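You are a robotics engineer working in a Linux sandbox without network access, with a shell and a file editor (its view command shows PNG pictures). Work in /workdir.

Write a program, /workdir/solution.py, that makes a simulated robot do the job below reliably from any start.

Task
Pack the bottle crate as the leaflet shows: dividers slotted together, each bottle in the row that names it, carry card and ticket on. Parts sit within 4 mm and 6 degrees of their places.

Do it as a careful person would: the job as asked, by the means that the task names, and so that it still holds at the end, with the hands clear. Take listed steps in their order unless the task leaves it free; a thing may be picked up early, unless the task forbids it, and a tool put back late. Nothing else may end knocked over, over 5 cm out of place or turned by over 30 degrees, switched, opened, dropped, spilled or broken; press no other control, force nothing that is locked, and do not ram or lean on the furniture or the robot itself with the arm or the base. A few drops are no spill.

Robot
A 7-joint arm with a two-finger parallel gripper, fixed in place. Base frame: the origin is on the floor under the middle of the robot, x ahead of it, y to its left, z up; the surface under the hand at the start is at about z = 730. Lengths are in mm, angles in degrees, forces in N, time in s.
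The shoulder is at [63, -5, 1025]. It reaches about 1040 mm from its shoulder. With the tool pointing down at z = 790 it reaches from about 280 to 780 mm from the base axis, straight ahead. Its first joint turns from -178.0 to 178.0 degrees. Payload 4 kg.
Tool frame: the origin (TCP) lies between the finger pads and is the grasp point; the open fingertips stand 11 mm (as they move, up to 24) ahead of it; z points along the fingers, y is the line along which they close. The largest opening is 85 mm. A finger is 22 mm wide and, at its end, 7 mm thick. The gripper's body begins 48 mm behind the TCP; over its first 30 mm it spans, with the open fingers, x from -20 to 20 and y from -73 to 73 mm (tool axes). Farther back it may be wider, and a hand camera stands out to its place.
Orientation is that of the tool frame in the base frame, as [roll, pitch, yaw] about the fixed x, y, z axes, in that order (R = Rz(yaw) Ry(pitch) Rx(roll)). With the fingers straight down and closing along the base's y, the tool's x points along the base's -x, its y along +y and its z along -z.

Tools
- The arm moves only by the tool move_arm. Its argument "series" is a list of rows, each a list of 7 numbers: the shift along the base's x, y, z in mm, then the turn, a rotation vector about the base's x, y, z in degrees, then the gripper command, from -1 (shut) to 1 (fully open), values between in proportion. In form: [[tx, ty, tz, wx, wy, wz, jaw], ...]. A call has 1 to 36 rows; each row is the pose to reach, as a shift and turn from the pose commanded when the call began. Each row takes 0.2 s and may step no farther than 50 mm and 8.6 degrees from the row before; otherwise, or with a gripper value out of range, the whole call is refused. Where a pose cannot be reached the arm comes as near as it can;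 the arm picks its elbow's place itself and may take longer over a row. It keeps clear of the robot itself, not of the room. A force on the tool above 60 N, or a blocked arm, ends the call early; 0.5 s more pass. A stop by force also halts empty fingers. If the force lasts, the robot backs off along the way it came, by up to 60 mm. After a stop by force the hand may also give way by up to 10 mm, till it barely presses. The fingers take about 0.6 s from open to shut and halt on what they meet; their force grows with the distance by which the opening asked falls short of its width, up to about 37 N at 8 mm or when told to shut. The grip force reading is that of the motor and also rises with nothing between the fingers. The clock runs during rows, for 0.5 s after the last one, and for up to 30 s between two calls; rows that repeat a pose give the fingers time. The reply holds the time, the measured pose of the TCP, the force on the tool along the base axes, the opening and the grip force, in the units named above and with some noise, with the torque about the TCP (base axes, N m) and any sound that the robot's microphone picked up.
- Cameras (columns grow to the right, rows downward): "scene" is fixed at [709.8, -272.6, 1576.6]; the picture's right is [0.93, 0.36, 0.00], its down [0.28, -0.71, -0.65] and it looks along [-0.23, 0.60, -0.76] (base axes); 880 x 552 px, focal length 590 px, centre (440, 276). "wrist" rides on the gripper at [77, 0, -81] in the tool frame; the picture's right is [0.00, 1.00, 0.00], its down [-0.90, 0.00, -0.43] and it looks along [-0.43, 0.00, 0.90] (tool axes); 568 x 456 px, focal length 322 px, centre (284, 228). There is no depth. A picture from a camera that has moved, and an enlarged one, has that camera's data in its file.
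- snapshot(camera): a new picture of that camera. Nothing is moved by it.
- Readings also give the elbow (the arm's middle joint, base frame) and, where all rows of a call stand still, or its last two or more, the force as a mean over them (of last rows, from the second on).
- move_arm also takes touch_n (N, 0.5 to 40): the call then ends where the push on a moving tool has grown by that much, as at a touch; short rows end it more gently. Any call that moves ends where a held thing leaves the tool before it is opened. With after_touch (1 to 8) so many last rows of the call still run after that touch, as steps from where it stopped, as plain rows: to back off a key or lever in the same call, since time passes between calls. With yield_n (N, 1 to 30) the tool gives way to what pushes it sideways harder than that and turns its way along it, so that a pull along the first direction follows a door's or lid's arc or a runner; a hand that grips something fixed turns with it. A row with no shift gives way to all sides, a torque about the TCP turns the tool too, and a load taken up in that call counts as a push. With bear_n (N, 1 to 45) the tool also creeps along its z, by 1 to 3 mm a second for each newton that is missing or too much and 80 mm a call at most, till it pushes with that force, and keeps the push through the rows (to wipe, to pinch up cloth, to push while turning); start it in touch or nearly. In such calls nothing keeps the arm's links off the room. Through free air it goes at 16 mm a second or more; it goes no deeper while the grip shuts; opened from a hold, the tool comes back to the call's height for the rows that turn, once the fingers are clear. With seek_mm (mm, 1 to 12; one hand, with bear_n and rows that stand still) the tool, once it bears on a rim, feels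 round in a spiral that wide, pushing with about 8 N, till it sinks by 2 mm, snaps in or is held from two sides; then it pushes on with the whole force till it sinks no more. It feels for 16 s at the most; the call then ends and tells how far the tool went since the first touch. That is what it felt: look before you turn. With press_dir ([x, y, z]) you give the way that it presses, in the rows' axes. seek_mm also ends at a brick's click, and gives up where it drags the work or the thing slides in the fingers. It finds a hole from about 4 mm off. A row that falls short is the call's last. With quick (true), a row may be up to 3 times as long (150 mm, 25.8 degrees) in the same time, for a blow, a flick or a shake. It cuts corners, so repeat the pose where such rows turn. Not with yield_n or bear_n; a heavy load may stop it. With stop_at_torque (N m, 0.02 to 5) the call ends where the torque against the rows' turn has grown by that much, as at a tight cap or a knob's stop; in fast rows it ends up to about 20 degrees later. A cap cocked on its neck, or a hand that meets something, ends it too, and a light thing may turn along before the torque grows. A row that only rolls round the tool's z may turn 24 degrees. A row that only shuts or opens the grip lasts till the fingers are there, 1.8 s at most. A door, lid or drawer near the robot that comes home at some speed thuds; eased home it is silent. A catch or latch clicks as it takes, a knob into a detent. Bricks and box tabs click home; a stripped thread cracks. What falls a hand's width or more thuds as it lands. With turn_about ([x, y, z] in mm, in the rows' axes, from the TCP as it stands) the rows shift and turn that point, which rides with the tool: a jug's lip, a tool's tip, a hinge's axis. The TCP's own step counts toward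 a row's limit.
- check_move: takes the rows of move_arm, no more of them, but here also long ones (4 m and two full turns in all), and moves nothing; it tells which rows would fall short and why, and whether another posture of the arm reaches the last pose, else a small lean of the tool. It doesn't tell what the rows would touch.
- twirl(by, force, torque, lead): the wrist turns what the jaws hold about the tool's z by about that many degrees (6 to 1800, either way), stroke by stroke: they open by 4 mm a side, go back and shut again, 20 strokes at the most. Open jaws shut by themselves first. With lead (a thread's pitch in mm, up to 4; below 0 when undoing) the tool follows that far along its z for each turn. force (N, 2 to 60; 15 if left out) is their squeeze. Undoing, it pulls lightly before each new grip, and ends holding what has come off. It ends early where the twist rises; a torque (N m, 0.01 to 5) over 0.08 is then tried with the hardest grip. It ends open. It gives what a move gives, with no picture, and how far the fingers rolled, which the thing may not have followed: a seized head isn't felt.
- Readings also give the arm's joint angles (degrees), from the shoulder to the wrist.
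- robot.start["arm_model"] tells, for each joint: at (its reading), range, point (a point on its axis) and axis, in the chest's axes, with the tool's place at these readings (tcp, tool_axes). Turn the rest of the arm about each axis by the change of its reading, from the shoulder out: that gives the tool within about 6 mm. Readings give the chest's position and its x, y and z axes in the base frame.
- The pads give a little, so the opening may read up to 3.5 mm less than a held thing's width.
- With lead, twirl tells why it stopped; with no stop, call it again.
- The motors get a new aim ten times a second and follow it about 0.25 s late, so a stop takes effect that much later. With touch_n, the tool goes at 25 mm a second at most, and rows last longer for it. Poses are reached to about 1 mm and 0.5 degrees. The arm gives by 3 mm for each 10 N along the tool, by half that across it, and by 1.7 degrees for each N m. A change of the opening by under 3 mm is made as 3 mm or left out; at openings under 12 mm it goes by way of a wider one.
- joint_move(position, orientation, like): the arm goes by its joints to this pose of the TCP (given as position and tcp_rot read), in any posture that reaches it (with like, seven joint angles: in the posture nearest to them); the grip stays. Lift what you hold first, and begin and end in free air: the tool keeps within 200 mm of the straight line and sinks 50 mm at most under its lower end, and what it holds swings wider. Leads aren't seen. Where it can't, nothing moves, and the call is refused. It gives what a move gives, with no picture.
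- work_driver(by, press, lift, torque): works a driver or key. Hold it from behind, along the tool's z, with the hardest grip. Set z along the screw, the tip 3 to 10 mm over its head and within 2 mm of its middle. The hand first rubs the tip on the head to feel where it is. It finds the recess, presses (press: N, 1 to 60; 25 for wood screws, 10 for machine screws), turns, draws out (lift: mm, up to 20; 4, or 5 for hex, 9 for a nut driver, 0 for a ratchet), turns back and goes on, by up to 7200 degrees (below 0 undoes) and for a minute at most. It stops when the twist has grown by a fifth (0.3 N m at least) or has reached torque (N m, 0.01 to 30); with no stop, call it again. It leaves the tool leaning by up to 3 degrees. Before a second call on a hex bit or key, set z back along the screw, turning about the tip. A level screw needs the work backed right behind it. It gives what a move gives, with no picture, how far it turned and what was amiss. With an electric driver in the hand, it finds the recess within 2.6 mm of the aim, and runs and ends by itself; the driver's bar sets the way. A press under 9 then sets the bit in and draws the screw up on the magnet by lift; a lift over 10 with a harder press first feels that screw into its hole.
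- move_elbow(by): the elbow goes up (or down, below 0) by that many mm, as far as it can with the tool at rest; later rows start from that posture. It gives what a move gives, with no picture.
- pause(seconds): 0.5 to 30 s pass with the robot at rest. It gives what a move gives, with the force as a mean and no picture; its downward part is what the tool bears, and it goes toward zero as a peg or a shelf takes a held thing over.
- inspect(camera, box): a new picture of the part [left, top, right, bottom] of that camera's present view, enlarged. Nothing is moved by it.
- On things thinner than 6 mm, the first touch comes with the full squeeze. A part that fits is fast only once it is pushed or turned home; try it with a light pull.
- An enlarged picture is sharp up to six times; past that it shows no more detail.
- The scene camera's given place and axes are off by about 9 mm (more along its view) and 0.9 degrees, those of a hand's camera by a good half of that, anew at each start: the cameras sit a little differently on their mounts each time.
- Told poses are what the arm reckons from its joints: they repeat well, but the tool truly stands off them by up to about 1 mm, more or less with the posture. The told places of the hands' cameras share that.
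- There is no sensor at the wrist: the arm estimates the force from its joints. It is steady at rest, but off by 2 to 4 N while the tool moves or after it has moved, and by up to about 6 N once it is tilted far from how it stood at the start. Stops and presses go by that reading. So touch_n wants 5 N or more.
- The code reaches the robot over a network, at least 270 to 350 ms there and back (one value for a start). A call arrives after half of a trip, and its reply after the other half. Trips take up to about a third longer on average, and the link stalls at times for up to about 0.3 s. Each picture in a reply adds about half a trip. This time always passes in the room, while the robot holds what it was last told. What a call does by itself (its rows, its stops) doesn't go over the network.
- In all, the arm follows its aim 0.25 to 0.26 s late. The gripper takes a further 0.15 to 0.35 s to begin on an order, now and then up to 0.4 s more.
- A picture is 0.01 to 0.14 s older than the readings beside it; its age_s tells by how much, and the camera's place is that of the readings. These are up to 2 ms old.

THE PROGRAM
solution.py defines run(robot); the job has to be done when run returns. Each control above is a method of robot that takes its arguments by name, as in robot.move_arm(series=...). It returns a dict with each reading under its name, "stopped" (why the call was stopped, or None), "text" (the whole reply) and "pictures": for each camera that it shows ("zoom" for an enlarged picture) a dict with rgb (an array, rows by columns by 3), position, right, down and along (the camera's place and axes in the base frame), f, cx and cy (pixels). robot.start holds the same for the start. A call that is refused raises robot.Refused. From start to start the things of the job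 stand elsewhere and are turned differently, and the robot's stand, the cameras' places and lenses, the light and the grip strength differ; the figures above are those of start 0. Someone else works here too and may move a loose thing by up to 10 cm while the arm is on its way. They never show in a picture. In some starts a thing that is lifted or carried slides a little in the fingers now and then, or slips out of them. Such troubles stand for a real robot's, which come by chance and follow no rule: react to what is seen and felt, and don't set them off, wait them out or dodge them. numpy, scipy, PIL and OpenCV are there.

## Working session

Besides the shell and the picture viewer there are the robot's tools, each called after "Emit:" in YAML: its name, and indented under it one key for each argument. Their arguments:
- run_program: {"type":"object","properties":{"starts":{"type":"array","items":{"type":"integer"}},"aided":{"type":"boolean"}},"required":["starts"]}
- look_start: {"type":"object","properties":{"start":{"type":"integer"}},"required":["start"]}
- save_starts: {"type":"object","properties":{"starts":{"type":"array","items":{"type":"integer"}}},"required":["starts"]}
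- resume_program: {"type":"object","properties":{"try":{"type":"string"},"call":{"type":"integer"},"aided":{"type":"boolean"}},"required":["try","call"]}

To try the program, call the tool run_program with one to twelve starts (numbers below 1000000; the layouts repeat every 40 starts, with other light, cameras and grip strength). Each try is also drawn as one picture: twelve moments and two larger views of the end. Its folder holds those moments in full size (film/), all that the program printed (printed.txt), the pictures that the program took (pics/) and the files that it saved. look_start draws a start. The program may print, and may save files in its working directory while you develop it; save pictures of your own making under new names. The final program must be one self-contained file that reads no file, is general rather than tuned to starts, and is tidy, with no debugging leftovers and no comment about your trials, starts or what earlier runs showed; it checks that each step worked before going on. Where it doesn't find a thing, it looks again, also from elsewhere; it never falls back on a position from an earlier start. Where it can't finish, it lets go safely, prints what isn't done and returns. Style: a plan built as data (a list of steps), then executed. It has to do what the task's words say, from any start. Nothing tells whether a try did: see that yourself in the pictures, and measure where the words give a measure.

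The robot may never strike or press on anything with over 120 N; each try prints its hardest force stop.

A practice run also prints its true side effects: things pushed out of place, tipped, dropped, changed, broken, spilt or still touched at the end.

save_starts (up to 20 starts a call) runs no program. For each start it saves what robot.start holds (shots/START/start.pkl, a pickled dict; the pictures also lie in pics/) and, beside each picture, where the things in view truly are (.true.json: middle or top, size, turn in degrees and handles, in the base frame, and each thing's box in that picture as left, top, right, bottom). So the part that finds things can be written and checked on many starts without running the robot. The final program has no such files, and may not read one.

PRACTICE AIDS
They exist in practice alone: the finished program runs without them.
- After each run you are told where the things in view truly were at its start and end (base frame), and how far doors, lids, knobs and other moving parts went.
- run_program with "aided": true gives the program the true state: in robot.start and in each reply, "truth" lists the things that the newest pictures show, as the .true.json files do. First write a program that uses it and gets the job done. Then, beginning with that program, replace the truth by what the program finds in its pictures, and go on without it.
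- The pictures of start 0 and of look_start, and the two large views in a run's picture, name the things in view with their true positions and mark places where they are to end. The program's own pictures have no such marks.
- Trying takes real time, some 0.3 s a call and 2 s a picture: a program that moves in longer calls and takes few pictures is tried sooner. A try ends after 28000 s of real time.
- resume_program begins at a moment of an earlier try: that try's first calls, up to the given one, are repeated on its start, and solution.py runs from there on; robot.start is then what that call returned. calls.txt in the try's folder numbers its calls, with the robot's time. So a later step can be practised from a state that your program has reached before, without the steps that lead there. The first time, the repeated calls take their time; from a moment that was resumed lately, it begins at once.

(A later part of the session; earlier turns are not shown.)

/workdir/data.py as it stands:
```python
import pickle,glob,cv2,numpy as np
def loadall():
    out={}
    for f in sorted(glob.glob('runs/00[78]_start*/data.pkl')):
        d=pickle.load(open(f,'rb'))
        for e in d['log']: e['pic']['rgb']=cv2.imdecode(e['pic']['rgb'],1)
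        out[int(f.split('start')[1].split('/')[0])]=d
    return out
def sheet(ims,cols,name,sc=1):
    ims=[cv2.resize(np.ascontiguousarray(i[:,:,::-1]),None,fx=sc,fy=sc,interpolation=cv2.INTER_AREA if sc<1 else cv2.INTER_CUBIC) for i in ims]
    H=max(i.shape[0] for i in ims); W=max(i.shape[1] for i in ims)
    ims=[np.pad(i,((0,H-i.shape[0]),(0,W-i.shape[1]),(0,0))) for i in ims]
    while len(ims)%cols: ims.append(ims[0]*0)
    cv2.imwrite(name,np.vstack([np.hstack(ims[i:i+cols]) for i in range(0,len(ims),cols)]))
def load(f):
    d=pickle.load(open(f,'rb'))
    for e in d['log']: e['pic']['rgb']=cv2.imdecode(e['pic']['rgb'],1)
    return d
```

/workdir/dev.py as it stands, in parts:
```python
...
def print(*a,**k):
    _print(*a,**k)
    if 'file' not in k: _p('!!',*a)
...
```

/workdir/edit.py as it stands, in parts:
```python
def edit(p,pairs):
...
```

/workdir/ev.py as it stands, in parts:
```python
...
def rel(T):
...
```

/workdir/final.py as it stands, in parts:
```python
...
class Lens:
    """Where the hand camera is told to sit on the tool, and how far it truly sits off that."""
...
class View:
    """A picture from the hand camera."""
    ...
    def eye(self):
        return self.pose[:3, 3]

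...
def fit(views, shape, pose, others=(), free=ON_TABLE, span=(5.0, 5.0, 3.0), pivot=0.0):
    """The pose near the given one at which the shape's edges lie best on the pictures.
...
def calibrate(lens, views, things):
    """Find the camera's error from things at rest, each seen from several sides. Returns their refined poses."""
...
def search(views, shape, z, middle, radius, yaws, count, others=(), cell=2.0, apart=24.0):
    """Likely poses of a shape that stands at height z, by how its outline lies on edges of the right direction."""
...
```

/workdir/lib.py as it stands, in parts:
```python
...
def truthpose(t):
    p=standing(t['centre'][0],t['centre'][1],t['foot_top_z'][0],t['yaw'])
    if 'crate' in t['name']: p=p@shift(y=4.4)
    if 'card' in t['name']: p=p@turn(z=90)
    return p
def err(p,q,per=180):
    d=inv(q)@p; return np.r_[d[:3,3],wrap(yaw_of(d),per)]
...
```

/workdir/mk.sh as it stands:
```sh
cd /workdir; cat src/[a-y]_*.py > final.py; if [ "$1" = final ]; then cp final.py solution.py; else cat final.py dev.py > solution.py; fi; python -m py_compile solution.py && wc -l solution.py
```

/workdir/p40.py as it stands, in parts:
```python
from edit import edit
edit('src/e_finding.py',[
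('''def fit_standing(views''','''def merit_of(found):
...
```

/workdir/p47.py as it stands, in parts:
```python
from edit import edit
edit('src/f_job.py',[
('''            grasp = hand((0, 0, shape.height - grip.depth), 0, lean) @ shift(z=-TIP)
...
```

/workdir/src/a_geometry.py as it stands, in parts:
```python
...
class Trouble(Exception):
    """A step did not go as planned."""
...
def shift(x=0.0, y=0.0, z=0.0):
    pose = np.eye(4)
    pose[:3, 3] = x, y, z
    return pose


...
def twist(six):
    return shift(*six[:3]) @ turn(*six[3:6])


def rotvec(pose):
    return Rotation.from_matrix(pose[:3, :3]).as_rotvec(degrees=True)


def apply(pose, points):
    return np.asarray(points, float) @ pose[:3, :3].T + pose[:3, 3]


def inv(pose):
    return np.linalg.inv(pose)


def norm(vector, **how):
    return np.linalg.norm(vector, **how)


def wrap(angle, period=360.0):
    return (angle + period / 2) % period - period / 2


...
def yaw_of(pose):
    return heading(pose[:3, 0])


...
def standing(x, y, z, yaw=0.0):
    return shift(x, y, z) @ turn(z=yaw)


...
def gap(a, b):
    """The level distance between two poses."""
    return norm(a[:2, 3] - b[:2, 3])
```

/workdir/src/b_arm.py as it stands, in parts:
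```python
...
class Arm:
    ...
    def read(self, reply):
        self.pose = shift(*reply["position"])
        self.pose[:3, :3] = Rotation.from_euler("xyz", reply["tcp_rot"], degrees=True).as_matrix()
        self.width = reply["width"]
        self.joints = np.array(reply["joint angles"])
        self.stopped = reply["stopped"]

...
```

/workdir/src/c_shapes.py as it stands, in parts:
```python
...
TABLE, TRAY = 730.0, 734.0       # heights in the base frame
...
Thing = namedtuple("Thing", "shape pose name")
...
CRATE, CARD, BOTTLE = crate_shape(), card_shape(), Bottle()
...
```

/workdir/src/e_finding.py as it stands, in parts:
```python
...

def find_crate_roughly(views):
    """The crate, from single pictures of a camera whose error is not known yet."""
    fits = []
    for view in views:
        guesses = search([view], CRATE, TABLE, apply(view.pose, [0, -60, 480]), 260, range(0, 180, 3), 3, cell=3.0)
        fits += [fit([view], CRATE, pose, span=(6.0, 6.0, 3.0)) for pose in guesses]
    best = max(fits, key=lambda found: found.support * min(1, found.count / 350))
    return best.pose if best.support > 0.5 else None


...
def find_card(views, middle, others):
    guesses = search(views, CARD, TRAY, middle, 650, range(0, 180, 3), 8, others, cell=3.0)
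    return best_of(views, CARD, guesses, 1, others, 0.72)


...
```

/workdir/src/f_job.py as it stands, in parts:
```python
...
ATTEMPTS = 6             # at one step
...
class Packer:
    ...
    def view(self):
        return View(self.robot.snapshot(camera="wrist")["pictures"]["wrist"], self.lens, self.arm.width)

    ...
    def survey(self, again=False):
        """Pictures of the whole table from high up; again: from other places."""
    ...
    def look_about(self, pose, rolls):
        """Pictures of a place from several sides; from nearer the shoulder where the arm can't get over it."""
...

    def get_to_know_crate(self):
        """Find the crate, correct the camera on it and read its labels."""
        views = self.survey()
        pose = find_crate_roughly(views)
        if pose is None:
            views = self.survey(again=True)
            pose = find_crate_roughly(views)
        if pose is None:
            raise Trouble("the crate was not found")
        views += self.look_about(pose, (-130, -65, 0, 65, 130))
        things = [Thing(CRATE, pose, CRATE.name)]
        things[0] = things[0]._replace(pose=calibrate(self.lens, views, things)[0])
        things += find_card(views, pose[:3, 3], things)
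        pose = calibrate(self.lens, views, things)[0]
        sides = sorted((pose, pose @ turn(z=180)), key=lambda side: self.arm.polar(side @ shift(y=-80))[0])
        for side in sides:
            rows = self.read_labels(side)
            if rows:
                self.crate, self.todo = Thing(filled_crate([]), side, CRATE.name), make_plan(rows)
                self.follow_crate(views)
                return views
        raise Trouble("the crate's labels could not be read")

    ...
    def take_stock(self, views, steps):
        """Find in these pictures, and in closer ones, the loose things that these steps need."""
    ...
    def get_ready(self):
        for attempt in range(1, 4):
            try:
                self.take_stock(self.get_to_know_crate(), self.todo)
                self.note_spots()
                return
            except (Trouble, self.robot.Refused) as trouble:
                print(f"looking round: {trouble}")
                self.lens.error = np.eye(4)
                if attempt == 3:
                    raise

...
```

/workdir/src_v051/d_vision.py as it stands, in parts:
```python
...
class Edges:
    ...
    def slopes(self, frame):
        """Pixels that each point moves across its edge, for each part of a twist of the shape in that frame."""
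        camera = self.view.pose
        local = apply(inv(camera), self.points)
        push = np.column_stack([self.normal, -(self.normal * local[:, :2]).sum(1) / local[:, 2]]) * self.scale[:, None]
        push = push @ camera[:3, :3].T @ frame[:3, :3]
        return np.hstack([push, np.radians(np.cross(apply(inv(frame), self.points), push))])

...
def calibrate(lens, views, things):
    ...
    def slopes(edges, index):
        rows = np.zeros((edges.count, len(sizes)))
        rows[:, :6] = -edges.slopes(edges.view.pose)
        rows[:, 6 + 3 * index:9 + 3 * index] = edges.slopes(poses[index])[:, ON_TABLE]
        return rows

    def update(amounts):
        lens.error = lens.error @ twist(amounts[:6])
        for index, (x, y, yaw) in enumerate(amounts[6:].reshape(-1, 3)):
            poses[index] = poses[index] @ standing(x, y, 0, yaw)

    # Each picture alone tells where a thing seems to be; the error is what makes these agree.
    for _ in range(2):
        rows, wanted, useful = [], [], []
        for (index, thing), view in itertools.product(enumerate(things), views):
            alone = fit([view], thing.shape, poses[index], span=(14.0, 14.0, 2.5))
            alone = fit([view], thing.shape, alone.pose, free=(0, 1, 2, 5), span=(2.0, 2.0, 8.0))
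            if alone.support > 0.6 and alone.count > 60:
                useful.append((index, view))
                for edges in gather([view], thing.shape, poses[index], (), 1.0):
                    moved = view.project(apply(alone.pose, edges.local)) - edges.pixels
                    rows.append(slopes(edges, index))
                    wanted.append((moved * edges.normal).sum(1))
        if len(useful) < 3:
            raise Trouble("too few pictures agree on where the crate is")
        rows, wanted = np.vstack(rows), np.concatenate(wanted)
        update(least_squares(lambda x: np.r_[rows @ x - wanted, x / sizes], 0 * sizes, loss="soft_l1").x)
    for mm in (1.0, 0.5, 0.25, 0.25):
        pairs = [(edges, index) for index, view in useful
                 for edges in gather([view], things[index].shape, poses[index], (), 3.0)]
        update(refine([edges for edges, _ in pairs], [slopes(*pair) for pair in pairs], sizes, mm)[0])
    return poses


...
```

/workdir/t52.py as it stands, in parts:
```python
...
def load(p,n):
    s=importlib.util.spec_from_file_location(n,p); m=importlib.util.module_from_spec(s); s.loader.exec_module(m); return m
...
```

```bash
cd /workdir && cat > t61.py <<'E'
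import os; os.environ['OMP_NUM_THREADS']='1'; os.environ['OPENBLAS_NUM_THREADS']='1'
import sys,glob,pickle,multiprocessing as mp
from lib import *
cv2.setNumThreads(1)
if len(sys.argv)>2 and sys.argv[2]!='-': exec(open(sys.argv[2]).read())
SCALE=float(sys.argv[1])
def prep(f,seed):
    d=pickle.load(open(f,'rb')); lens=Lens(d['mount']); views=[]
    g=np.random.default_rng(seed)
    new=d['error'] if SCALE==0 else twist(SCALE*g.normal(size=6)*[3,3,7,.35,.35,.35])
    for e in d['log']:
        v=View({**e['pic'],'rgb':cv2.imdecode(e['pic']['rgb'],1)},lens,e['width']); v.told=v.told@d['error']@inv(new); views.append(v)
    return d,lens,views,new
def old(lens,views):
    pose=find_crate_roughly(views[:7])
    if pose is None: raise Trouble('no crate')
    things=[Thing(CRATE,pose,'')]
    things[0]=things[0]._replace(pose=calibrate(lens,views,things)[0]); first=lens.error.copy()
    things+=find_card(views,pose[:3,3],things)
    return calibrate(lens,views,things)[0],first,len(things)
pipeline=globals().get('pipeline',old)
def one(a):
    i,f=a; d,lens,views,new=prep(f,i+1000*int(os.environ.get('SEED',0))); t=time.process_time()
    six=lambda p:np.r_[p[:3,3],rotvec(p)]
    try: pose,first,n=pipeline(lens,views)
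    except Trouble as e: return f'BAD {d["name"]} {six(new)} {e}'
    e=six(inv(new)@lens.error); e1=six(inv(new)@first); tr=truthpose([t for t in d['truth'] if 'crate' in t['name']][0])
    ok=lambda e:norm(e[:3])<2.5 and norm(e[3:])<0.35
    sup=np.array([fit([v],CRATE,pose,span=(.5,.5,.2)).support for v in views[7:]])
    return f'{"ok " if ok(e) and ok(e1) and n==2 else "meh" if ok(e) else "BAD"} {d["name"]} {six(new)} first {norm(e1[:3]):.1f} {norm(e1[3:]):.2f} last {norm(e[:3]):.1f} {norm(e[3:]):.2f} n {n} crate {err(pose,tr)[[0,1,3]]} sup {sup} {time.process_time()-t:.0f}s'
if __name__=='__main__':
    fs=list(enumerate(sorted(glob.glob('cal/*.pkl'))))
    if len(sys.argv)>3: fs=[x for x in fs if any(k in x[1] for k in sys.argv[3:])]
    with mp.Pool(2) as p: R=p.map(one,fs,1)
    print(Counter(r[:3] for r in R))
    for r in R:
        if r[:2]!='ok' or len(sys.argv)>3: print(r)
    print([r for r in R if r[:2]=='ok'][:2])
E
time timeout 570 python t61.py 1.3 - 035_ 052_ | cut -c1-220
```

```text
Counter({'ok ': 13, 'BAD': 6, 'meh': 1})
ok  035_start120 [ 0.49 -0.52  5.83  0.05 -0.24  0.16] first 0.3 0.05 last 0.0 0.00 n 2 crate [-0.41 -0.34 -0.5 ] sup [0.96 0.96 0.96 0.96 0.95] 10s
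ok  035_start123 [ 1.35  3.2   3.01 -0.59  0.41  0.2 ] first 0.2 0.03 last 0.0 0.00 n 2 crate [-0.34 -0.07  0.08] sup [0.93 0.93 0.95 0.93 0.93] 10s
ok  035_start125 [ 0.74 -2.04 -3.76 -1.11  0.82  0.52] first 0.1 0.03 last 0.0 0.00 n 2 crate [ 0.1  -0.05 -0.6 ] sup [0.92 0.9  0.9  0.88 0.93] 10s
ok  035_start127 [ 7.96 -9.97  3.8  -0.26 -0.21 -0.1 ] first 0.1 0.04 last 0.0 0.00 n 2 crate [ 0.61  0.05 -0.21] sup [0.94 0.92 0.96 0.94 0.94] 10s
BAD 035_start129 [-2.54 -0.68 15.14  0.3  -0.75 -0.  ] first 21.4 2.18 last 12.3 0.68 n 1 crate [-4.11 -2.97  0.15] sup [0.61 0.59 0.63 0.63 0.62] 8s
ok  035_start131 [-3.13 -5.17 -2.26  0.19  0.52  0.05] first 0.2 0.05 last 0.0 0.00 n 2 crate [-0.66 -0.14  0.37] sup [0.89 0.88 0.89 0.88 0.9 ] 9s
BAD 035_start133 [  4.11   6.93 -23.23  -0.06   0.46   0.62] first 24.7 0.86 last 24.5 0.86 n 1 crate [ 2.18 -1.82  0.45] sup [0.43 0.32 0.42 0.43 0.62] 9s
ok  035_start135 [ 0.    1.17 -2.49 -0.41 -0.21 -0.45] first 0.4 0.07 last 0.0 0.00 n 2 crate [ 0.65 -0.65  0.09] sup [0.9  0.89 0.9  0.9  0.88] 10s
BAD 035_start137 [ -6.78  -5.21 -12.39  -0.16  -1.05  -0.09] too few pictures agree on where the crate is
ok  035_start138 [ -3.13   0.95 -15.07   0.3    0.52  -0.21] first 0.3 0.06 last 0.0 0.00 n 2 crate [-0.37  0.34 -0.37] sup [0.96 0.96 0.96 0.94 0.96] 9s
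ok  035_start139 [-4.3  -2.83 -7.11  0.12 -0.11  0.06] first 0.0 0.01 last 0.0 0.00 n 2 crate [-0.41  1.    0.25] sup [0.94 0.92 0.95 0.95 0.94] 9s
ok  035_start82 [ 0.13  5.3  11.14 -0.23 -0.14 -0.24] first 0.2 0.03 last 0.0 0.00 n 2 crate [0.96 0.   0.07] sup [0.89 0.88 0.9  0.88 0.93] 10s
BAD 052_start323 [-3.31  1.26 16.28  0.4   0.17  0.68] too few pictures agree on where the crate is
ok  052_start324 [ 1.29  1.8  14.18  0.61  0.07  0.17] first 0.1 0.03 last 0.0 0.00 n 2 crate [ 0.2 -0.1 -0.4] sup [0.95 0.96 0.97 0.96 0.94] 10s
BAD 052_start326 [ -2.24   0.36 -19.22  -0.64  -0.34  -0.1 ] too few pictures agree on where the crate is
meh 052_start327 [-3.93  6.25 17.49 -0.01 -0.43 -0.27] first 26.0 2.74 last 0.3 0.06 n 1 crate [ 0.23 -0.3  -0.12] sup [0.96 0.93 0.91 0.94 0.98] 8s
ok  052_start329 [-4.1  -1.41  7.39 -0.57 -0.58  0.49] first 0.1 0.03 last 0.0 0.00 n 2 crate [ 0.1   0.1  -0.23] sup [0.94 0.96 0.97 0.97 0.95] 10s
ok  052_start331 [-2.21 -4.12  9.66 -0.51 -0.81  0.3 ] first 0.3 0.04 last 0.3 0.02 n 2 crate [-1.17 -0.46  0.41] sup [0.95 0.93 0.94 0.91 0.94] 8s
ok  052_start333 [-3.99 -5.75 -4.27 -0.19 -0.42 -0.13] first 0.3 0.06 last 0.0 0.00 n 2 crate [-0.93 -0.33 -0.31] sup [0.96 0.95 0.95 0.94 0.95] 9s
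BAD 052_start337 [  2.78   9.06 -15.1   -0.04   0.56   0.49] first 16.7 1.58 last 19.1 2.27 n 1 crate [-8.6  -8.24  0.46] sup [0.32 0.26 0.27 0.49 0.63] 9s
['ok  035_start120 [ 0.49 -0.52  5.83  0.05 -0.24  0.16] first 0.3 0.05 last 0.0 0.00 n 2 crate [-0.41 -0.34 -0.5 ] sup [0.96 0.96 0.96 0.96 0.95] 10s', 'ok  035_start123 [ 1.35  3.2   3.01 -0.59  0.41  0.2 ] first 0.2 0
real	1m33.142s
user	2m45.609s
sys	0m10.221s
```

```bash
cd /workdir && cat > c1.py <<'E'
def focus(lens, views, pose):
    """Find about how far the camera sits off along its view, which makes the crate look too large or too small.

    Returns the crate's pose that the pictures then show on average.
    """
    def trial(along, pose):
        lens.error = shift(z=along)
        fits = [fit([view], CRATE, pose, span=(22.0, 22.0, 2.5)) for view in views]
        fits = sorted((found for found in fits if found.count > 200), key=lambda found: -found.support)[:7]
        offsets = [np.r_[off[:2, 3], yaw_of(off)] for off in (inv(pose) @ found.pose for found in fits)]
        x, y, yaw = np.median(offsets, axis=0)
        return sum(found.support for found in fits), along, pose @ standing(x, y, 0, yaw)

    pose = trial(0, pose)[2]
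    T=[trial(along, pose) for along in range(-30, 31, 6)]
    if os.environ.get('V'): print(np.array([t[0] for t in T]))
    _, along, pose = max(T, key=lambda result: result[0])
    lens.error = shift(z=along)
    return pose
def pipeline(lens,views):
    pose=find_crate_roughly(views[:7])
    if pose is None: raise Trouble('no crate')
    pose=focus(lens,views,pose)
    things=[Thing(CRATE,pose,'')]
    things[0]=things[0]._replace(pose=calibrate(lens,views,things)[0]); first=lens.error.copy()
    things+=find_card(views,pose[:3,3],things)
    return calibrate(lens,views,things)[0],first,len(things)
E
time V=1 timeout 570 python t61.py 1.3 c1.py 035_ 052_ | cut -c1-200
```

```text
[3.4  3.75 3.71 3.83 3.87 4.99 6.69 5.1  4.54 4.31 4.38]
[3.26 3.71 3.41 3.63 3.78 4.08 5.6  4.14 3.68 4.39 4.23]
[4.19 3.83 4.06 4.01 4.62 6.3  4.25 3.8  4.22 4.58 3.8 ]
[4.74 6.38 4.52 4.13 4.03 4.02 3.71 3.23 3.15 3.2  3.18]
[1.28 1.33 0.94 0.91 1.3  1.33 1.25 1.61 2.08 2.01 2.02]
[4.25 4.54 4.26 4.88 6.57 5.09 4.27 4.22 4.18 3.78 3.38]
[3.61 3.31 3.7  4.19 3.99 3.97 4.08 5.21 6.14 4.61 4.19]
[4.02 4.8  5.91 4.38 4.14 3.93 4.04 3.61 3.52 3.26 3.26]
[3.18 4.32 4.37 4.02 4.71 4.59 6.45 5.08 4.21 4.21 4.18]
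[3.6  3.38 3.89 4.37 5.92 5.83 4.22 4.1  3.98 3.6  3.44]
[4.07 4.15 4.18 4.37 4.2  6.34 5.5  4.36 4.35 4.42 4.09]
[4.21 3.74 4.3  4.02 5.34 5.11 4.47 4.27 4.   4.05 3.21]
[3.04 2.72 3.28 3.62 3.16 4.17 4.23 5.45 6.02 4.34 4.17]
[4.11 3.78 4.21 4.25 5.75 5.79 4.26 4.19 4.21 4.11 3.53]
[3.91 3.76 5.98 6.01 4.39 4.44 4.35 4.12 3.93 3.67 3.47]
[3.53 3.76 4.14 3.67 4.13 4.   5.22 6.   4.29 4.17 3.95]
[3.77 3.99 4.28 4.46 4.   4.45 4.31 6.29 5.74 4.23 4.09]
[3.66 3.56 3.87 4.17 4.16 4.46 4.29 5.4  6.09 4.54 4.48]
[3.73 3.87 4.12 4.28 4.4  4.11 5.13 6.2  4.63 4.24 4.17]
[3.9  4.02 6.06 4.7  4.   4.08 4.24 3.81 3.43 3.2  3.04]
Counter({'ok ': 19, 'BAD': 1})
ok  035_start120 [ 0.49 -0.52  5.83  0.05 -0.24  0.16] first 0.3 0.05 last 0.0 0.00 n 2 crate [-0.41 -0.34 -0.5 ] sup [0.96 0.96 0.96 0.96 0.95] 19s
ok  035_start123 [ 1.35  3.2   3.01 -0.59  0.41  0.2 ] first 0.2 0.03 last 0.0 0.00 n 2 crate [-0.34 -0.07  0.08] sup [0.93 0.93 0.95 0.93 0.93] 19s
ok  035_start125 [ 0.74 -2.04 -3.76 -1.11  0.82  0.52] first 0.1 0.03 last 0.0 0.00 n 2 crate [ 0.11 -0.05 -0.6 ] sup [0.92 0.9  0.9  0.89 0.93] 19s
ok  035_start127 [ 7.96 -9.97  3.8  -0.26 -0.21 -0.1 ] first 0.1 0.04 last 0.0 0.00 n 2 crate [ 0.61  0.05 -0.21] sup [0.95 0.92 0.95 0.94 0.94] 19s
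ok  035_start129 [-2.54 -0.68 15.14  0.3  -0.75 -0.  ] first 0.1 0.02 last 0.0 0.00 n 2 crate [ 0.36 -0.14 -0.22] sup [0.95 0.94 0.94 0.96 0.96] 19s
ok  035_start131 [-3.13 -5.17 -2.26  0.19  0.52  0.05] first 0.2 0.05 last 0.0 0.00 n 2 crate [-0.66 -0.14  0.37] sup [0.88 0.88 0.89 0.88 0.89] 18s
ok  035_start133 [  4.11   6.93 -23.23  -0.06   0.46   0.62] first 0.3 0.06 last 0.0 0.00 n 2 crate [ 0.54  0.3  -0.44] sup [0.93 0.9  0.9  0.89 0.91] 19s
ok  035_start135 [ 0.    1.17 -2.49 -0.41 -0.21 -0.45] first 0.4 0.07 last 0.0 0.00 n 2 crate [ 0.65 -0.65  0.09] sup [0.9  0.89 0.9  0.9  0.88] 19s
BAD 035_start137 [ -6.78  -5.21 -12.39  -0.16  -1.05  -0.09] too few pictures agree on where the crate is
ok  035_start138 [ -3.13   0.95 -15.07   0.3    0.52  -0.21] first 0.3 0.05 last 0.0 0.00 n 2 crate [-0.37  0.34 -0.37] sup [0.96 0.96 0.96 0.94 0.96] 19s
ok  035_start139 [-4.3  -2.83 -7.11  0.12 -0.11  0.06] first 0.0 0.01 last 0.0 0.00 n 2 crate [-0.42  1.    0.25] sup [0.95 0.92 0.95 0.95 0.94] 19s
ok  035_start82 [ 0.13  5.3  11.14 -0.23 -0.14 -0.24] first 0.2 0.04 last 0.0 0.00 n 2 crate [0.96 0.   0.07] sup [0.89 0.89 0.9  0.88 0.93] 19s
ok  052_start323 [-3.31  1.26 16.28  0.4   0.17  0.68] first 0.3 0.04 last 0.4 0.06 n 2 crate [-0.06  0.49  0.06] sup [0.89 0.9  0.93 0.9  0.91] 19s
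ok  052_start324 [ 1.29  1.8  14.18  0.61  0.07  0.17] first 0.1 0.03 last 0.0 0.00 n 2 crate [ 0.2 -0.1 -0.4] sup [0.95 0.96 0.97 0.96 0.94] 18s
ok  052_start326 [ -2.24   0.36 -19.22  -0.64  -0.34  -0.1 ] first 0.2 0.04 last 0.0 0.00 n 2 crate [-0.11  0.46 -0.37] sup [0.89 0.87 0.87 0.89 0.87] 17s
ok  052_start327 [-3.93  6.25 17.49 -0.01 -0.43 -0.27] first 0.3 0.06 last 0.0 0.00 n 2 crate [ 0.24 -0.31 -0.15] sup [0.96 0.93 0.91 0.94 0.98] 18s
ok  052_start329 [-4.1  -1.41  7.39 -0.57 -0.58  0.49] first 0.1 0.03 last 0.0 0.00 n 2 crate [ 0.1   0.1  -0.23] sup [0.94 0.96 0.97 0.97 0.95] 18s
ok  052_start331 [-2.21 -4.12  9.66 -0.51 -0.81  0.3 ] first 0.3 0.04 last 0.3 0.02 n 2 crate [-1.17 -0.46  0.41] sup [0.95 0.93 0.94 0.91 0.94] 17s
ok  052_start333 [-3.99 -5.75 -4.27 -0.19 -0.42 -0.13] first 0.3 0.06 last 0.0 0.00 n 2 crate [-0.93 -0.33 -0.31] sup [0.96 0.95 0.95 0.94 0.95] 18s
ok  052_start337 [  2.78   9.06 -15.1   -0.04   0.56   0.49] first 0.3 0.06 last 0.0 0.00 n 2 crate [-1.5  -0.85  0.12] sup [0.91 0.91 0.93 0.88 0.91] 20s
['ok  035_start120 [ 0.49 -0.52  5.83  0.05 -0.24  0.16] first 0.3 0.05 last 0.0 0.00 n 2 crate [-0.41 -0.34 -0.5 ] sup [0.96 0.96 0.96 0.96 0.95] 19s', 'ok  035_start123 [ 1.35  3.2   3.01 -0.59  0.4
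real	3m12.397s
user	5m31.339s
sys	0m31.553s
```

```bash
cd /workdir && cat > c2.py <<'E'
def find_crate_roughly(lens, views):
    def trial(along):
        lens.error = shift(z=along)
        span = 6 + 0.5 * abs(along)
        fits = [fit([view], CRATE, pose, span=(span, span, 3.0)) for view, pose in guesses]
        fits.sort(key=merit, reverse=True)
        return sum(merit(found) for found in fits[:3] if gap(found.pose, fits[0].pose) < 25), along, fits[0]

    def merit(found):
        return found.support * min(1, found.count / 350)

    lens.error = np.eye(4)
    guesses = [(view, pose) for view in views for pose in
               search([view], CRATE, TABLE, apply(view.pose, [0, -60, 480]), 260, range(0, 180, 3), 3, cell=3.0)]
    T=list(map(trial, range(-30, 31, 6)))
    if os.environ.get('V'): print(np.array([t[0] for t in T]),np.array([t[2].support for t in T]).max())
    _, along, best = max(T, key=lambda result: result[0])
    lens.error = shift(z=along)
    return best.pose if best.support > 0.6 else None
def pipeline(lens,views):
    pose=find_crate_roughly(lens,views[:7])
    if pose is None: raise Trouble('no crate')
    things=[Thing(CRATE,pose,'')]
    things[0]=things[0]._replace(pose=calibrate(lens,views,things)[0]); first=lens.error.copy()
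    things+=find_card(views,pose[:3,3],things)
    return calibrate(lens,views,things)[0],first,len(things)
E
time V=1 timeout 570 python t61.py 1.3 c2.py 035_ 052_ | cut -c1-200 | grep -v '^ok'
```

```text
[0.63 0.67 0.8  0.78 0.63 0.82 0.95 0.8  0.7  0.78 0.67] 0.9508840864440079
[1.28 1.24 1.15 1.16 1.29 1.37 1.28 1.12 0.64 0.52 1.04] 0.8478802992518704
[0.62 0.56 0.62 0.65 0.69 0.57 1.24 1.77 1.76 1.32 1.33] 0.9314720812182741
[1.09 1.44 0.8  0.58 0.57 0.63 1.17 0.6  0.53 0.51 1.09] 0.906054279749478
[1.01 1.13 1.48 1.43 1.12 0.55 1.29 1.06 1.03 0.5  0.5 ] 0.8679867986798679
[0.6  0.57 1.14 1.17 1.11 1.17 1.59 1.73 1.35 1.27 1.28] 0.9561586638830898
[0.7  0.63 0.65 0.63 0.64 0.64 0.69 2.02 2.07 1.2  0.62] 0.9517819706498952
[0.54 1.16 1.15 1.18 1.39 1.23 1.38 1.65 1.66 1.42 1.35] 0.8846960167714885
[1.32 1.25 1.32 1.43 1.37 1.2  1.55 1.6  1.43 1.14 1.25] 0.9204244031830239
[1.04 1.04 1.42 1.47 0.62 1.01 1.13 1.04 0.52 0.54 0.53] 0.7902097902097902
[1.24 1.43 1.36 0.65 0.67 1.55 1.51 1.11 1.16 1.3  1.15] 0.9261603375527426
[0.62 0.7  0.75 0.73 0.7  0.84 1.41 0.71 0.66 0.75 0.66] 0.9271070615034168
[0.98 1.14 1.22 1.03 1.33 1.61 1.17 0.96 1.28 1.32 1.03] 0.8994565217391305
[1.13 1.15 0.54 0.64 1.62 1.57 1.15 0.63 1.2  1.14 0.5 ] 0.9272727272727272
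[0.66 0.82 0.96 0.95 0.69 0.67 0.72 0.65 0.65 0.65 1.21] 0.9566929133858267
[1.29 1.41 1.32 1.63 1.86 1.63 1.26 1.44 1.29 1.2  0.61] 0.9349112426035503
[1.19 0.56 0.6  1.29 1.27 0.66 0.65 1.35 1.48 1.23 0.64] 0.9032921810699589
[1.26 1.42 1.52 1.38 1.15 1.19 1.11 0.51 1.46 0.99 0.51] 0.8726114649681529
[0.6  0.63 1.27 1.29 1.38 1.71 1.77 1.56 1.32 2.05 0.69] 0.9496221662468514
[0.71 1.14 1.07 1.21 1.61 1.67 1.24 1.31 1.25 1.1  0.65] 0.9521829521829522
Counter({'ok ': 19, 'BAD': 1})
BAD 035_start138 [ -3.13   0.95 -15.07   0.3    0.52  -0.21] too few pictures agree on where the crate is
['ok  035_start120 [ 0.49 -0.52  5.83  0.05 -0.24  0.16] first 0.3 0.05 last 0.0 0.00 n 2 crate [-0.41 -0.34 -0.5 ] sup [0.96 0.96 0.96 0.96 0.95] 23s', 'ok  035_start123 [ 1.35  3.2   3.01 -0.59  0.4
real	3m51.223s
user	6m55.316s
sys	0m33.166s
```

```bash
cd /workdir && cat > t62.py <<'E'
import sys; sys.argv=['x','1.3']
from t61 import *
def one(a):
    i,f=a; d,lens,views,new=prep(f,i); views=views[:7]; t=time.process_time()
    tr=truthpose([t for t in d['truth'] if 'crate' in t['name']][0]); R=[]
    guesses=[(view,pose) for view in views for pose in search([view], CRATE, TABLE, apply(view.pose, [0, -60, 480]), 260, range(0, 180, 3), 3, cell=3.0)]
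    t1=time.process_time()-t
    for along in (-24,-16,-8,0,8,16,24):
        lens.error=shift(z=along); span=6+.5*abs(along)
        for v,p in guesses:
            F=fit([v],CRATE,p,span=(span,span,3.)); good=gap(F.pose,tr)<35 and abs(wrap(yaw_of(F.pose)-yaw_of(tr),180))<5
            R.append((F.support*min(1,F.count/350),good,along,F.support,F.count,gap(F.pose,tr)))
    g=max([r for r in R if r[1]],default=(0,)*6); b=max(r for r in R if not r[1])
    return f'{d["name"]} z {new[2,3]:5.1f} good {g[0]:.2f} along {g[2]} n {g[4]} gap {g[5]:.0f} | bad {b[0]:.2f} sup {b[3]:.2f} n {b[4]} gap {b[5]:.0f} | ngood guesses {sum(gap(p,tr)<35 for v,p in guesses)} {t1:.0f}s {time.process_time()-t:.0f}s'
if __name__=='__main__':
    with mp.Pool(2) as p:
        for r in p.imap(one,list(enumerate(sorted(glob.glob('cal/*.pkl'))))): print(r,flush=True)
E
time timeout 570 python t62.py > tmp/t62.txt; sort -k5 -n tmp/t62.txt | head -14; echo; sort -k14 -n -r tmp/t62.txt | head -6; wc -l tmp/t62.txt
```

```text
035_start137 z -12.4 good 0.76 along -16 n 303 gap 14 | bad 0.58 sup 0.58 n 401 gap 248 | ngood guesses 2 1s 11s
052_start337 z -15.1 good 0.80 along -16 n 436 gap 13 | bad 0.51 sup 0.51 n 477 gap 351 | ngood guesses 3 1s 11s
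038_start179 z -11.9 good 0.81 along -8 n 500 gap 3 | bad 0.48 sup 0.48 n 458 gap 642 | ngood guesses 2 1s 9s
035_start125 z  -3.8 good 0.82 along -8 n 399 gap 10 | bad 0.52 sup 0.52 n 423 gap 45 | ngood guesses 2 1s 10s
038_start166 z   3.6 good 0.83 along 0 n 428 gap 3 | bad 0.59 sup 0.59 n 411 gap 37 | ngood guesses 3 1s 9s
051_start257 z  11.3 good 0.83 along 16 n 354 gap 10 | bad 0.56 sup 0.56 n 354 gap 233 | ngood guesses 2 1s 12s
043_start207 z  -1.5 good 0.84 along 0 n 477 gap 1 | bad 0.50 sup 0.50 n 381 gap 40 | ngood guesses 3 1s 11s
044_start217 z  -6.9 good 0.84 along -8 n 328 gap 10 | bad 0.62 sup 0.62 n 367 gap 238 | ngood guesses 2 1s 12s
044_start215 z   2.5 good 0.85 along 0 n 434 gap 10 | bad 0.53 sup 0.53 n 398 gap 342 | ngood guesses 3 1s 11s
051_start245 z -17.3 good 0.85 along -24 n 413 gap 10 | bad 0.59 sup 0.59 n 430 gap 44 | ngood guesses 2 1s 11s
038_start174 z   3.8 good 0.86 along 0 n 477 gap 11 | bad 0.50 sup 0.55 n 316 gap 295 | ngood guesses 2 1s 10s
038_start177 z -16.3 good 0.86 along -16 n 366 gap 3 | bad 0.57 sup 0.57 n 477 gap 363 | ngood guesses 2 1s 11s
043_start125 z  -0.5 good 0.87 along 0 n 415 gap 11 | bad 0.50 sup 0.50 n 425 gap 39 | ngood guesses 3 1s 10s
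052_start326 z -19.2 good 0.87 along -24 n 471 gap 8 | bad 0.51 sup 0.51 n 389 gap 39 | ngood guesses 3 2s 11s

035_start138 z -15.1 good 0.96 along -16 n 508 gap 1 | bad 0.66 sup 0.66 n 477 gap 368 | ngood guesses 2 1s 9s
051_start249 z   2.2 good 0.93 along 0 n 528 gap 11 | bad 0.64 sup 0.64 n 475 gap 350 | ngood guesses 3 1s 11s
043_start203 z  -2.1 good 0.93 along 0 n 486 gap 5 | bad 0.64 sup 0.64 n 482 gap 388 | ngood guesses 2 1s 11s
044_start214 z -12.0 good 0.91 along -8 n 477 gap 7 | bad 0.63 sup 0.63 n 366 gap 283 | ngood guesses 2 1s 12s
038_start172 z   6.1 good 0.91 along 8 n 528 gap 6 | bad 0.63 sup 0.63 n 416 gap 342 | ngood guesses 2 1s 9s
051_start283 z  -2.8 good 0.96 along 0 n 448 gap 17 | bad 0.62 sup 0.62 n 418 gap 383 | ngood guesses 3 1s 12s
64 tmp/t62.txt
real	5m48.434s
user	10m32.902s
sys	0m47.811s
```

```bash
cd /workdir && python - <<'E'
from edit import edit
edit('src/e_finding.py',[
("""def find_crate_roughly(views):
    \"\"\"The crate, from single pictures of a camera whose error is not known yet.\"\"\"
    fits = []
    for view in views:
        guesses = search([view], CRATE, TABLE, apply(view.pose, [0, -60, 480]), 260, range(0, 180, 3), 3, cell=3.0)
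        fits += [fit([view], CRATE, pose, span=(6.0, 6.0, 3.0)) for pose in guesses]
    best = max(fits, key=lambda found: found.support * min(1, found.count / 350))
    return best.pose if best.support > 0.5 else None
""",
"""def find_crate_roughly(lens, views):
    \"\"\"The crate, from single pictures of a camera whose error is not known yet; None if it isn't seen.

    Sets about how far the camera sits off along its view, which makes things look too large or too small.
    \"\"\"
    lens.error = np.eye(4)
    guesses = [(view, pose) for view in views for pose in
               search([view], CRATE, TABLE, apply(view.pose, [0, -60, 480]), 260, range(0, 180, 3), 3, cell=3.0)]
    options = []
    for along, (view, pose) in itertools.product(range(-28, 29, 7), guesses):
        lens.error, reach = shift(z=along), 6 + abs(along) / 2
        found = fit([view], CRATE, pose, span=(reach, reach, 3.0))
        options.append((found.support * min(1, found.count / 350), lens.error, found.pose))
    merit, lens.error, pose = max(options, key=lambda option: option[0])
    return pose if merit > 0.68 else None
""")])
edit('src/d_vision.py',[("span=(14.0, 14.0, 2.5))","span=(20.0, 20.0, 2.5))")])
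E
cat > c3.py <<'E'
def pipeline(lens,views):
    pose=find_crate_roughly(lens,views[:7])
    if pose is None: raise Trouble('no crate')
    things=[Thing(CRATE,pose,'')]
    things[0]=things[0]._replace(pose=calibrate(lens,views,things)[0]); first=lens.error.copy()
    things+=find_card(views,pose[:3,3],things)
    return calibrate(lens,views,things)[0],first,len(things)
E
sed -i 's/pose=find_crate_roughly(views\[:7\])/pose=find_crate_roughly(lens,views[:7])/' t61.py
(time python t61.py 1.6 c3.py) > tmp/c3.txt 2>&1 &
sleep 575; cat tmp/c3.txt | cut -c1-200
```

```text
(no output)
```

```bash
sleep 150; cd /workdir; cat tmp/c3.txt | cut -c1-200; pgrep -f t61 | wc -l
```

```text
Counter({'ok ': 64})
['ok  035_start120 [ 0.6  -0.63  7.17  0.06 -0.3   0.2 ] first 0.3 0.05 last 0.0 0.00 n 2 crate [-0.41 -0.34 -0.5 ] sup [0.96 0.96 0.96 0.96 0.95] 21s', 'ok  035_start123 [ 1.66  3.94  3.7  -0.73  0.5

real	10m59.681s
user	19m59.857s
sys	1m34.173s
0
```

```bash
cd /workdir && python - <<'E'
from edit import edit
edit('src/e_finding.py',[("merit > 0.68 else None","merit > 0.6 else None")])
edit('src/d_vision.py',[
("""        update(refine([edges for edges, _ in pairs], [slopes(*pair) for pair in pairs], sizes, mm)[0])
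    return poses
""","""        amounts, merit = refine([edges for edges, _ in pairs], [slopes(*pair) for pair in pairs], sizes, mm)
        update(amounts)
    if np.mean(merit > 0.2) < 0.7:
        raise Trouble("the pictures do not agree on where the crate is")
    return poses
""")])
edit('src/f_job.py',[
("""    def get_to_know_crate(self):
        \"\"\"Find the crate, correct the camera on it and read its labels.\"\"\"
        views = self.survey()
        pose = find_crate_roughly(views)
        if pose is None:
            views = self.survey(again=True)
            pose = find_crate_roughly(views)
        if pose is None:
            raise Trouble("the crate was not found")
        views += self.look_about(pose, (-130, -65, 0, 65, 130))
""","""    def get_to_know_crate(self, again):
        \"\"\"Find the crate, correct the camera on it and read its labels. again: look from other places.\"\"\"
        views = self.survey(again)
        pose = find_crate_roughly(self.lens, views)
        if pose is None:
            raise Trouble("the crate was not found")
        views += self.look_about(pose, (-100, -35, 35, 100) if again else (-130, -65, 0, 65, 130))
"""),
("""        for attempt in range(1, 4):
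            try:
                self.take_stock(self.get_to_know_crate(), self.todo)
""","""        for attempt in range(1, ATTEMPTS + 1):
            try:
                self.take_stock(self.get_to_know_crate(again=attempt % 2 == 0), self.todo)
"""),
("""                self.lens.error = np.eye(4)
                if attempt == 3:
""","""                if attempt == ATTEMPTS:
""")])
E
cat > t63.py <<'E'
import sys; sys.argv=['x','0']
from t61 import *
def one(a):
    i,f=a; d,lens,views,new=prep(f,i); lens.error=new
    tr=truthpose([t for t in d['truth'] if 'crate' in t['name']][0]); M=[]
    global refine
    r0=R0
    def r(*a):
        o=r0(*a); M.append(np.mean(o[1]>.2)); return o
    refine=r
    import lib; lib.refine=r
    calibrate(lens,views,[Thing(CRATE,tr,'')]); a=M[-1]
    c=truthpose([t for t in d['truth'] if 'card' in t['name']][0])
    calibrate(lens,views,[Thing(CRATE,tr,''),Thing(CARD,c,'')])
    return a,M[-1]
R0=refine
if __name__=='__main__':
    with mp.Pool(2) as p: R=np.array(p.map(one,list(enumerate(sorted(glob.glob('cal/*.pkl'))))))
    print(np.sort(R,0).T)
E
time python t63.py
```

```text
[[0.86 0.87 0.88 0.88 0.89 0.9  0.9  0.9  0.9  0.9  0.9  0.9  0.91 0.91 0.91 0.91 0.91 0.92 0.92 0.92 0.92 0.92 0.92 0.92 0.92 0.92 0.92 0.92 0.93 0.93 0.93 0.93 0.93 0.93 0.93 0.93 0.93 0.93 0.94
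  0.94 0.94 0.94 0.94 0.94 0.94 0.94 0.94 0.94 0.94 0.94 0.94 0.94 0.94 0.94 0.94 0.94 0.95 0.95 0.95 0.95 0.95 0.95 0.96 0.96]
 [0.87 0.89 0.89 0.9  0.9  0.91 0.91 0.91 0.91 0.91 0.92 0.92 0.92 0.92 0.92 0.92 0.92 0.92 0.93 0.93 0.93 0.93 0.93 0.93 0.93 0.93 0.93 0.93 0.94 0.94 0.94 0.94 0.94 0.94 0.94 0.94 0.94 0.94 0.94
  0.94 0.94 0.94 0.94 0.94 0.95 0.95 0.95 0.95 0.95 0.95 0.95 0.95 0.95 0.95 0.95 0.95 0.96 0.96 0.96 0.96 0.96 0.96 0.96 0.97]]
real	2m35.779s
user	4m38.260s
sys	0m26.963s
```

```bash
cd /workdir && grep -h '!!' runs/03[58]*/log.txt runs/04[345]*/log.txt runs/05[12]*/log.txt | sed 's/.*!! //; s/row [0-9]*/row N/' | cut -c1-110 | sort | uniq -c | sort -rn; grep '!!' runs/04[345]*/log.txt | grep -v "is packed\|left the tool" | cut -c6-140; grep -n "tilt 3\|tilt [1-9]" runs/052_start331/log.txt | head; python - <<'E'
import pickle
from ev import *
d=pickle.load(open('runs/052_start331/data.pkl','rb')); last={}
for e in d['log']:
    o=rel(e['truth'] or [])
    if o: last.update(o)
print({k:(v[0].round(1).tolist(),v[1]) for k,v in last.items() if v[1]>0})
E
```

```text
     61 The crate is packed.
      9 ticket: the arm fell short of a pose
      7 short divider: it was not found
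      7 short divider: it is not where it was seen
      5 rose water: stopped in row N: the held thing left the tool; the commanded pose is now the measured one
      3 short divider: stopped in row N: the held thing left the tool; the commanded pose is now the measured one
      3 long divider: it is not where it was seen
      2 ticket: it is not where it was seen
      2 looking round: the arm fell short of a pose
      2 long divider: the arm fell short of a pose
      2 date syrup: stopped in row N: the held thing left the tool; the commanded pose is now the measured one
      1 vinegar: stopped in row N: the held thing left the tool; the commanded pose is now the measured one
      1 ticket: stopped in row N: the held thing left the tool; the commanded pose is now the measured one
      1 ticket: it misses the pocket
      1 short divider: it does not go in
      1 looking round: too few pictures agree on where the crate is
      1 long divider: the crate is not where it was seen
      1 long divider: stopped in row N: the held thing left the tool; the commanded pose is now the measured one
      1 Giving up: stopped in row N: the arm was blocked (forearm on the robot's body); the commanded pose is now the 
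      1 Giving up: it was not found. Not done: short divider, olive oil, olive oil, olive oil, vinegar, vinegar, vineg
      1 Giving up: it is not where it was seen. Not done: long divider, long divider, short divider, short divider, sh
      1 Giving up: it does not go in. Not done: short divider, olive oil, olive oil, olive oil, vinegar, vinegar, vine
043_start162/log.txt:[330 751s] !! ticket: the arm fell short of a pose
043_start162/log.txt:[362 821s] !! ticket: it is not where it was seen
043_start82/log.txt:[341 770s] !! ticket: the arm fell short of a pose
043_start82/log.txt:[373 839s] !! ticket: it is not where it was seen
043_start82/log.txt:[409 912s] !! ticket: the arm fell short of a pose
043_start82/log.txt:[453 1001s] !! ticket: the arm fell short of a pose
043_start82/log.txt:[454 1002s] !! ticket: the arm fell short of a pose
044_start215/log.txt:[365 796s] !! ticket: it misses the pocket
044_start218/log.txt:[129 283s] !! long divider: the crate is not where it was seen
044_start218/log.txt:[180 432s] !! long divider: it is not where it was seen
044_start218/log.txt:[215 562s] !! long divider: the arm fell short of a pose
044_start218/log.txt:[249 680s] !! long divider: the arm fell short of a pose
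044_start218/log.txt:[282 780s] !! long divider: it is not where it was seen
044_start218/log.txt:[315 884s] !! long divider: it is not where it was seen
044_start218/log.txt:[315 884s] !! Giving up: it is not where it was seen. Not done: long divider, long divider, short divider, short d
{'ticket': ([-0.0, 0.8, 0.0], 3)}
```

```bash
cd /workdir && sh mk.sh
```

```text
1781 solution.py
```

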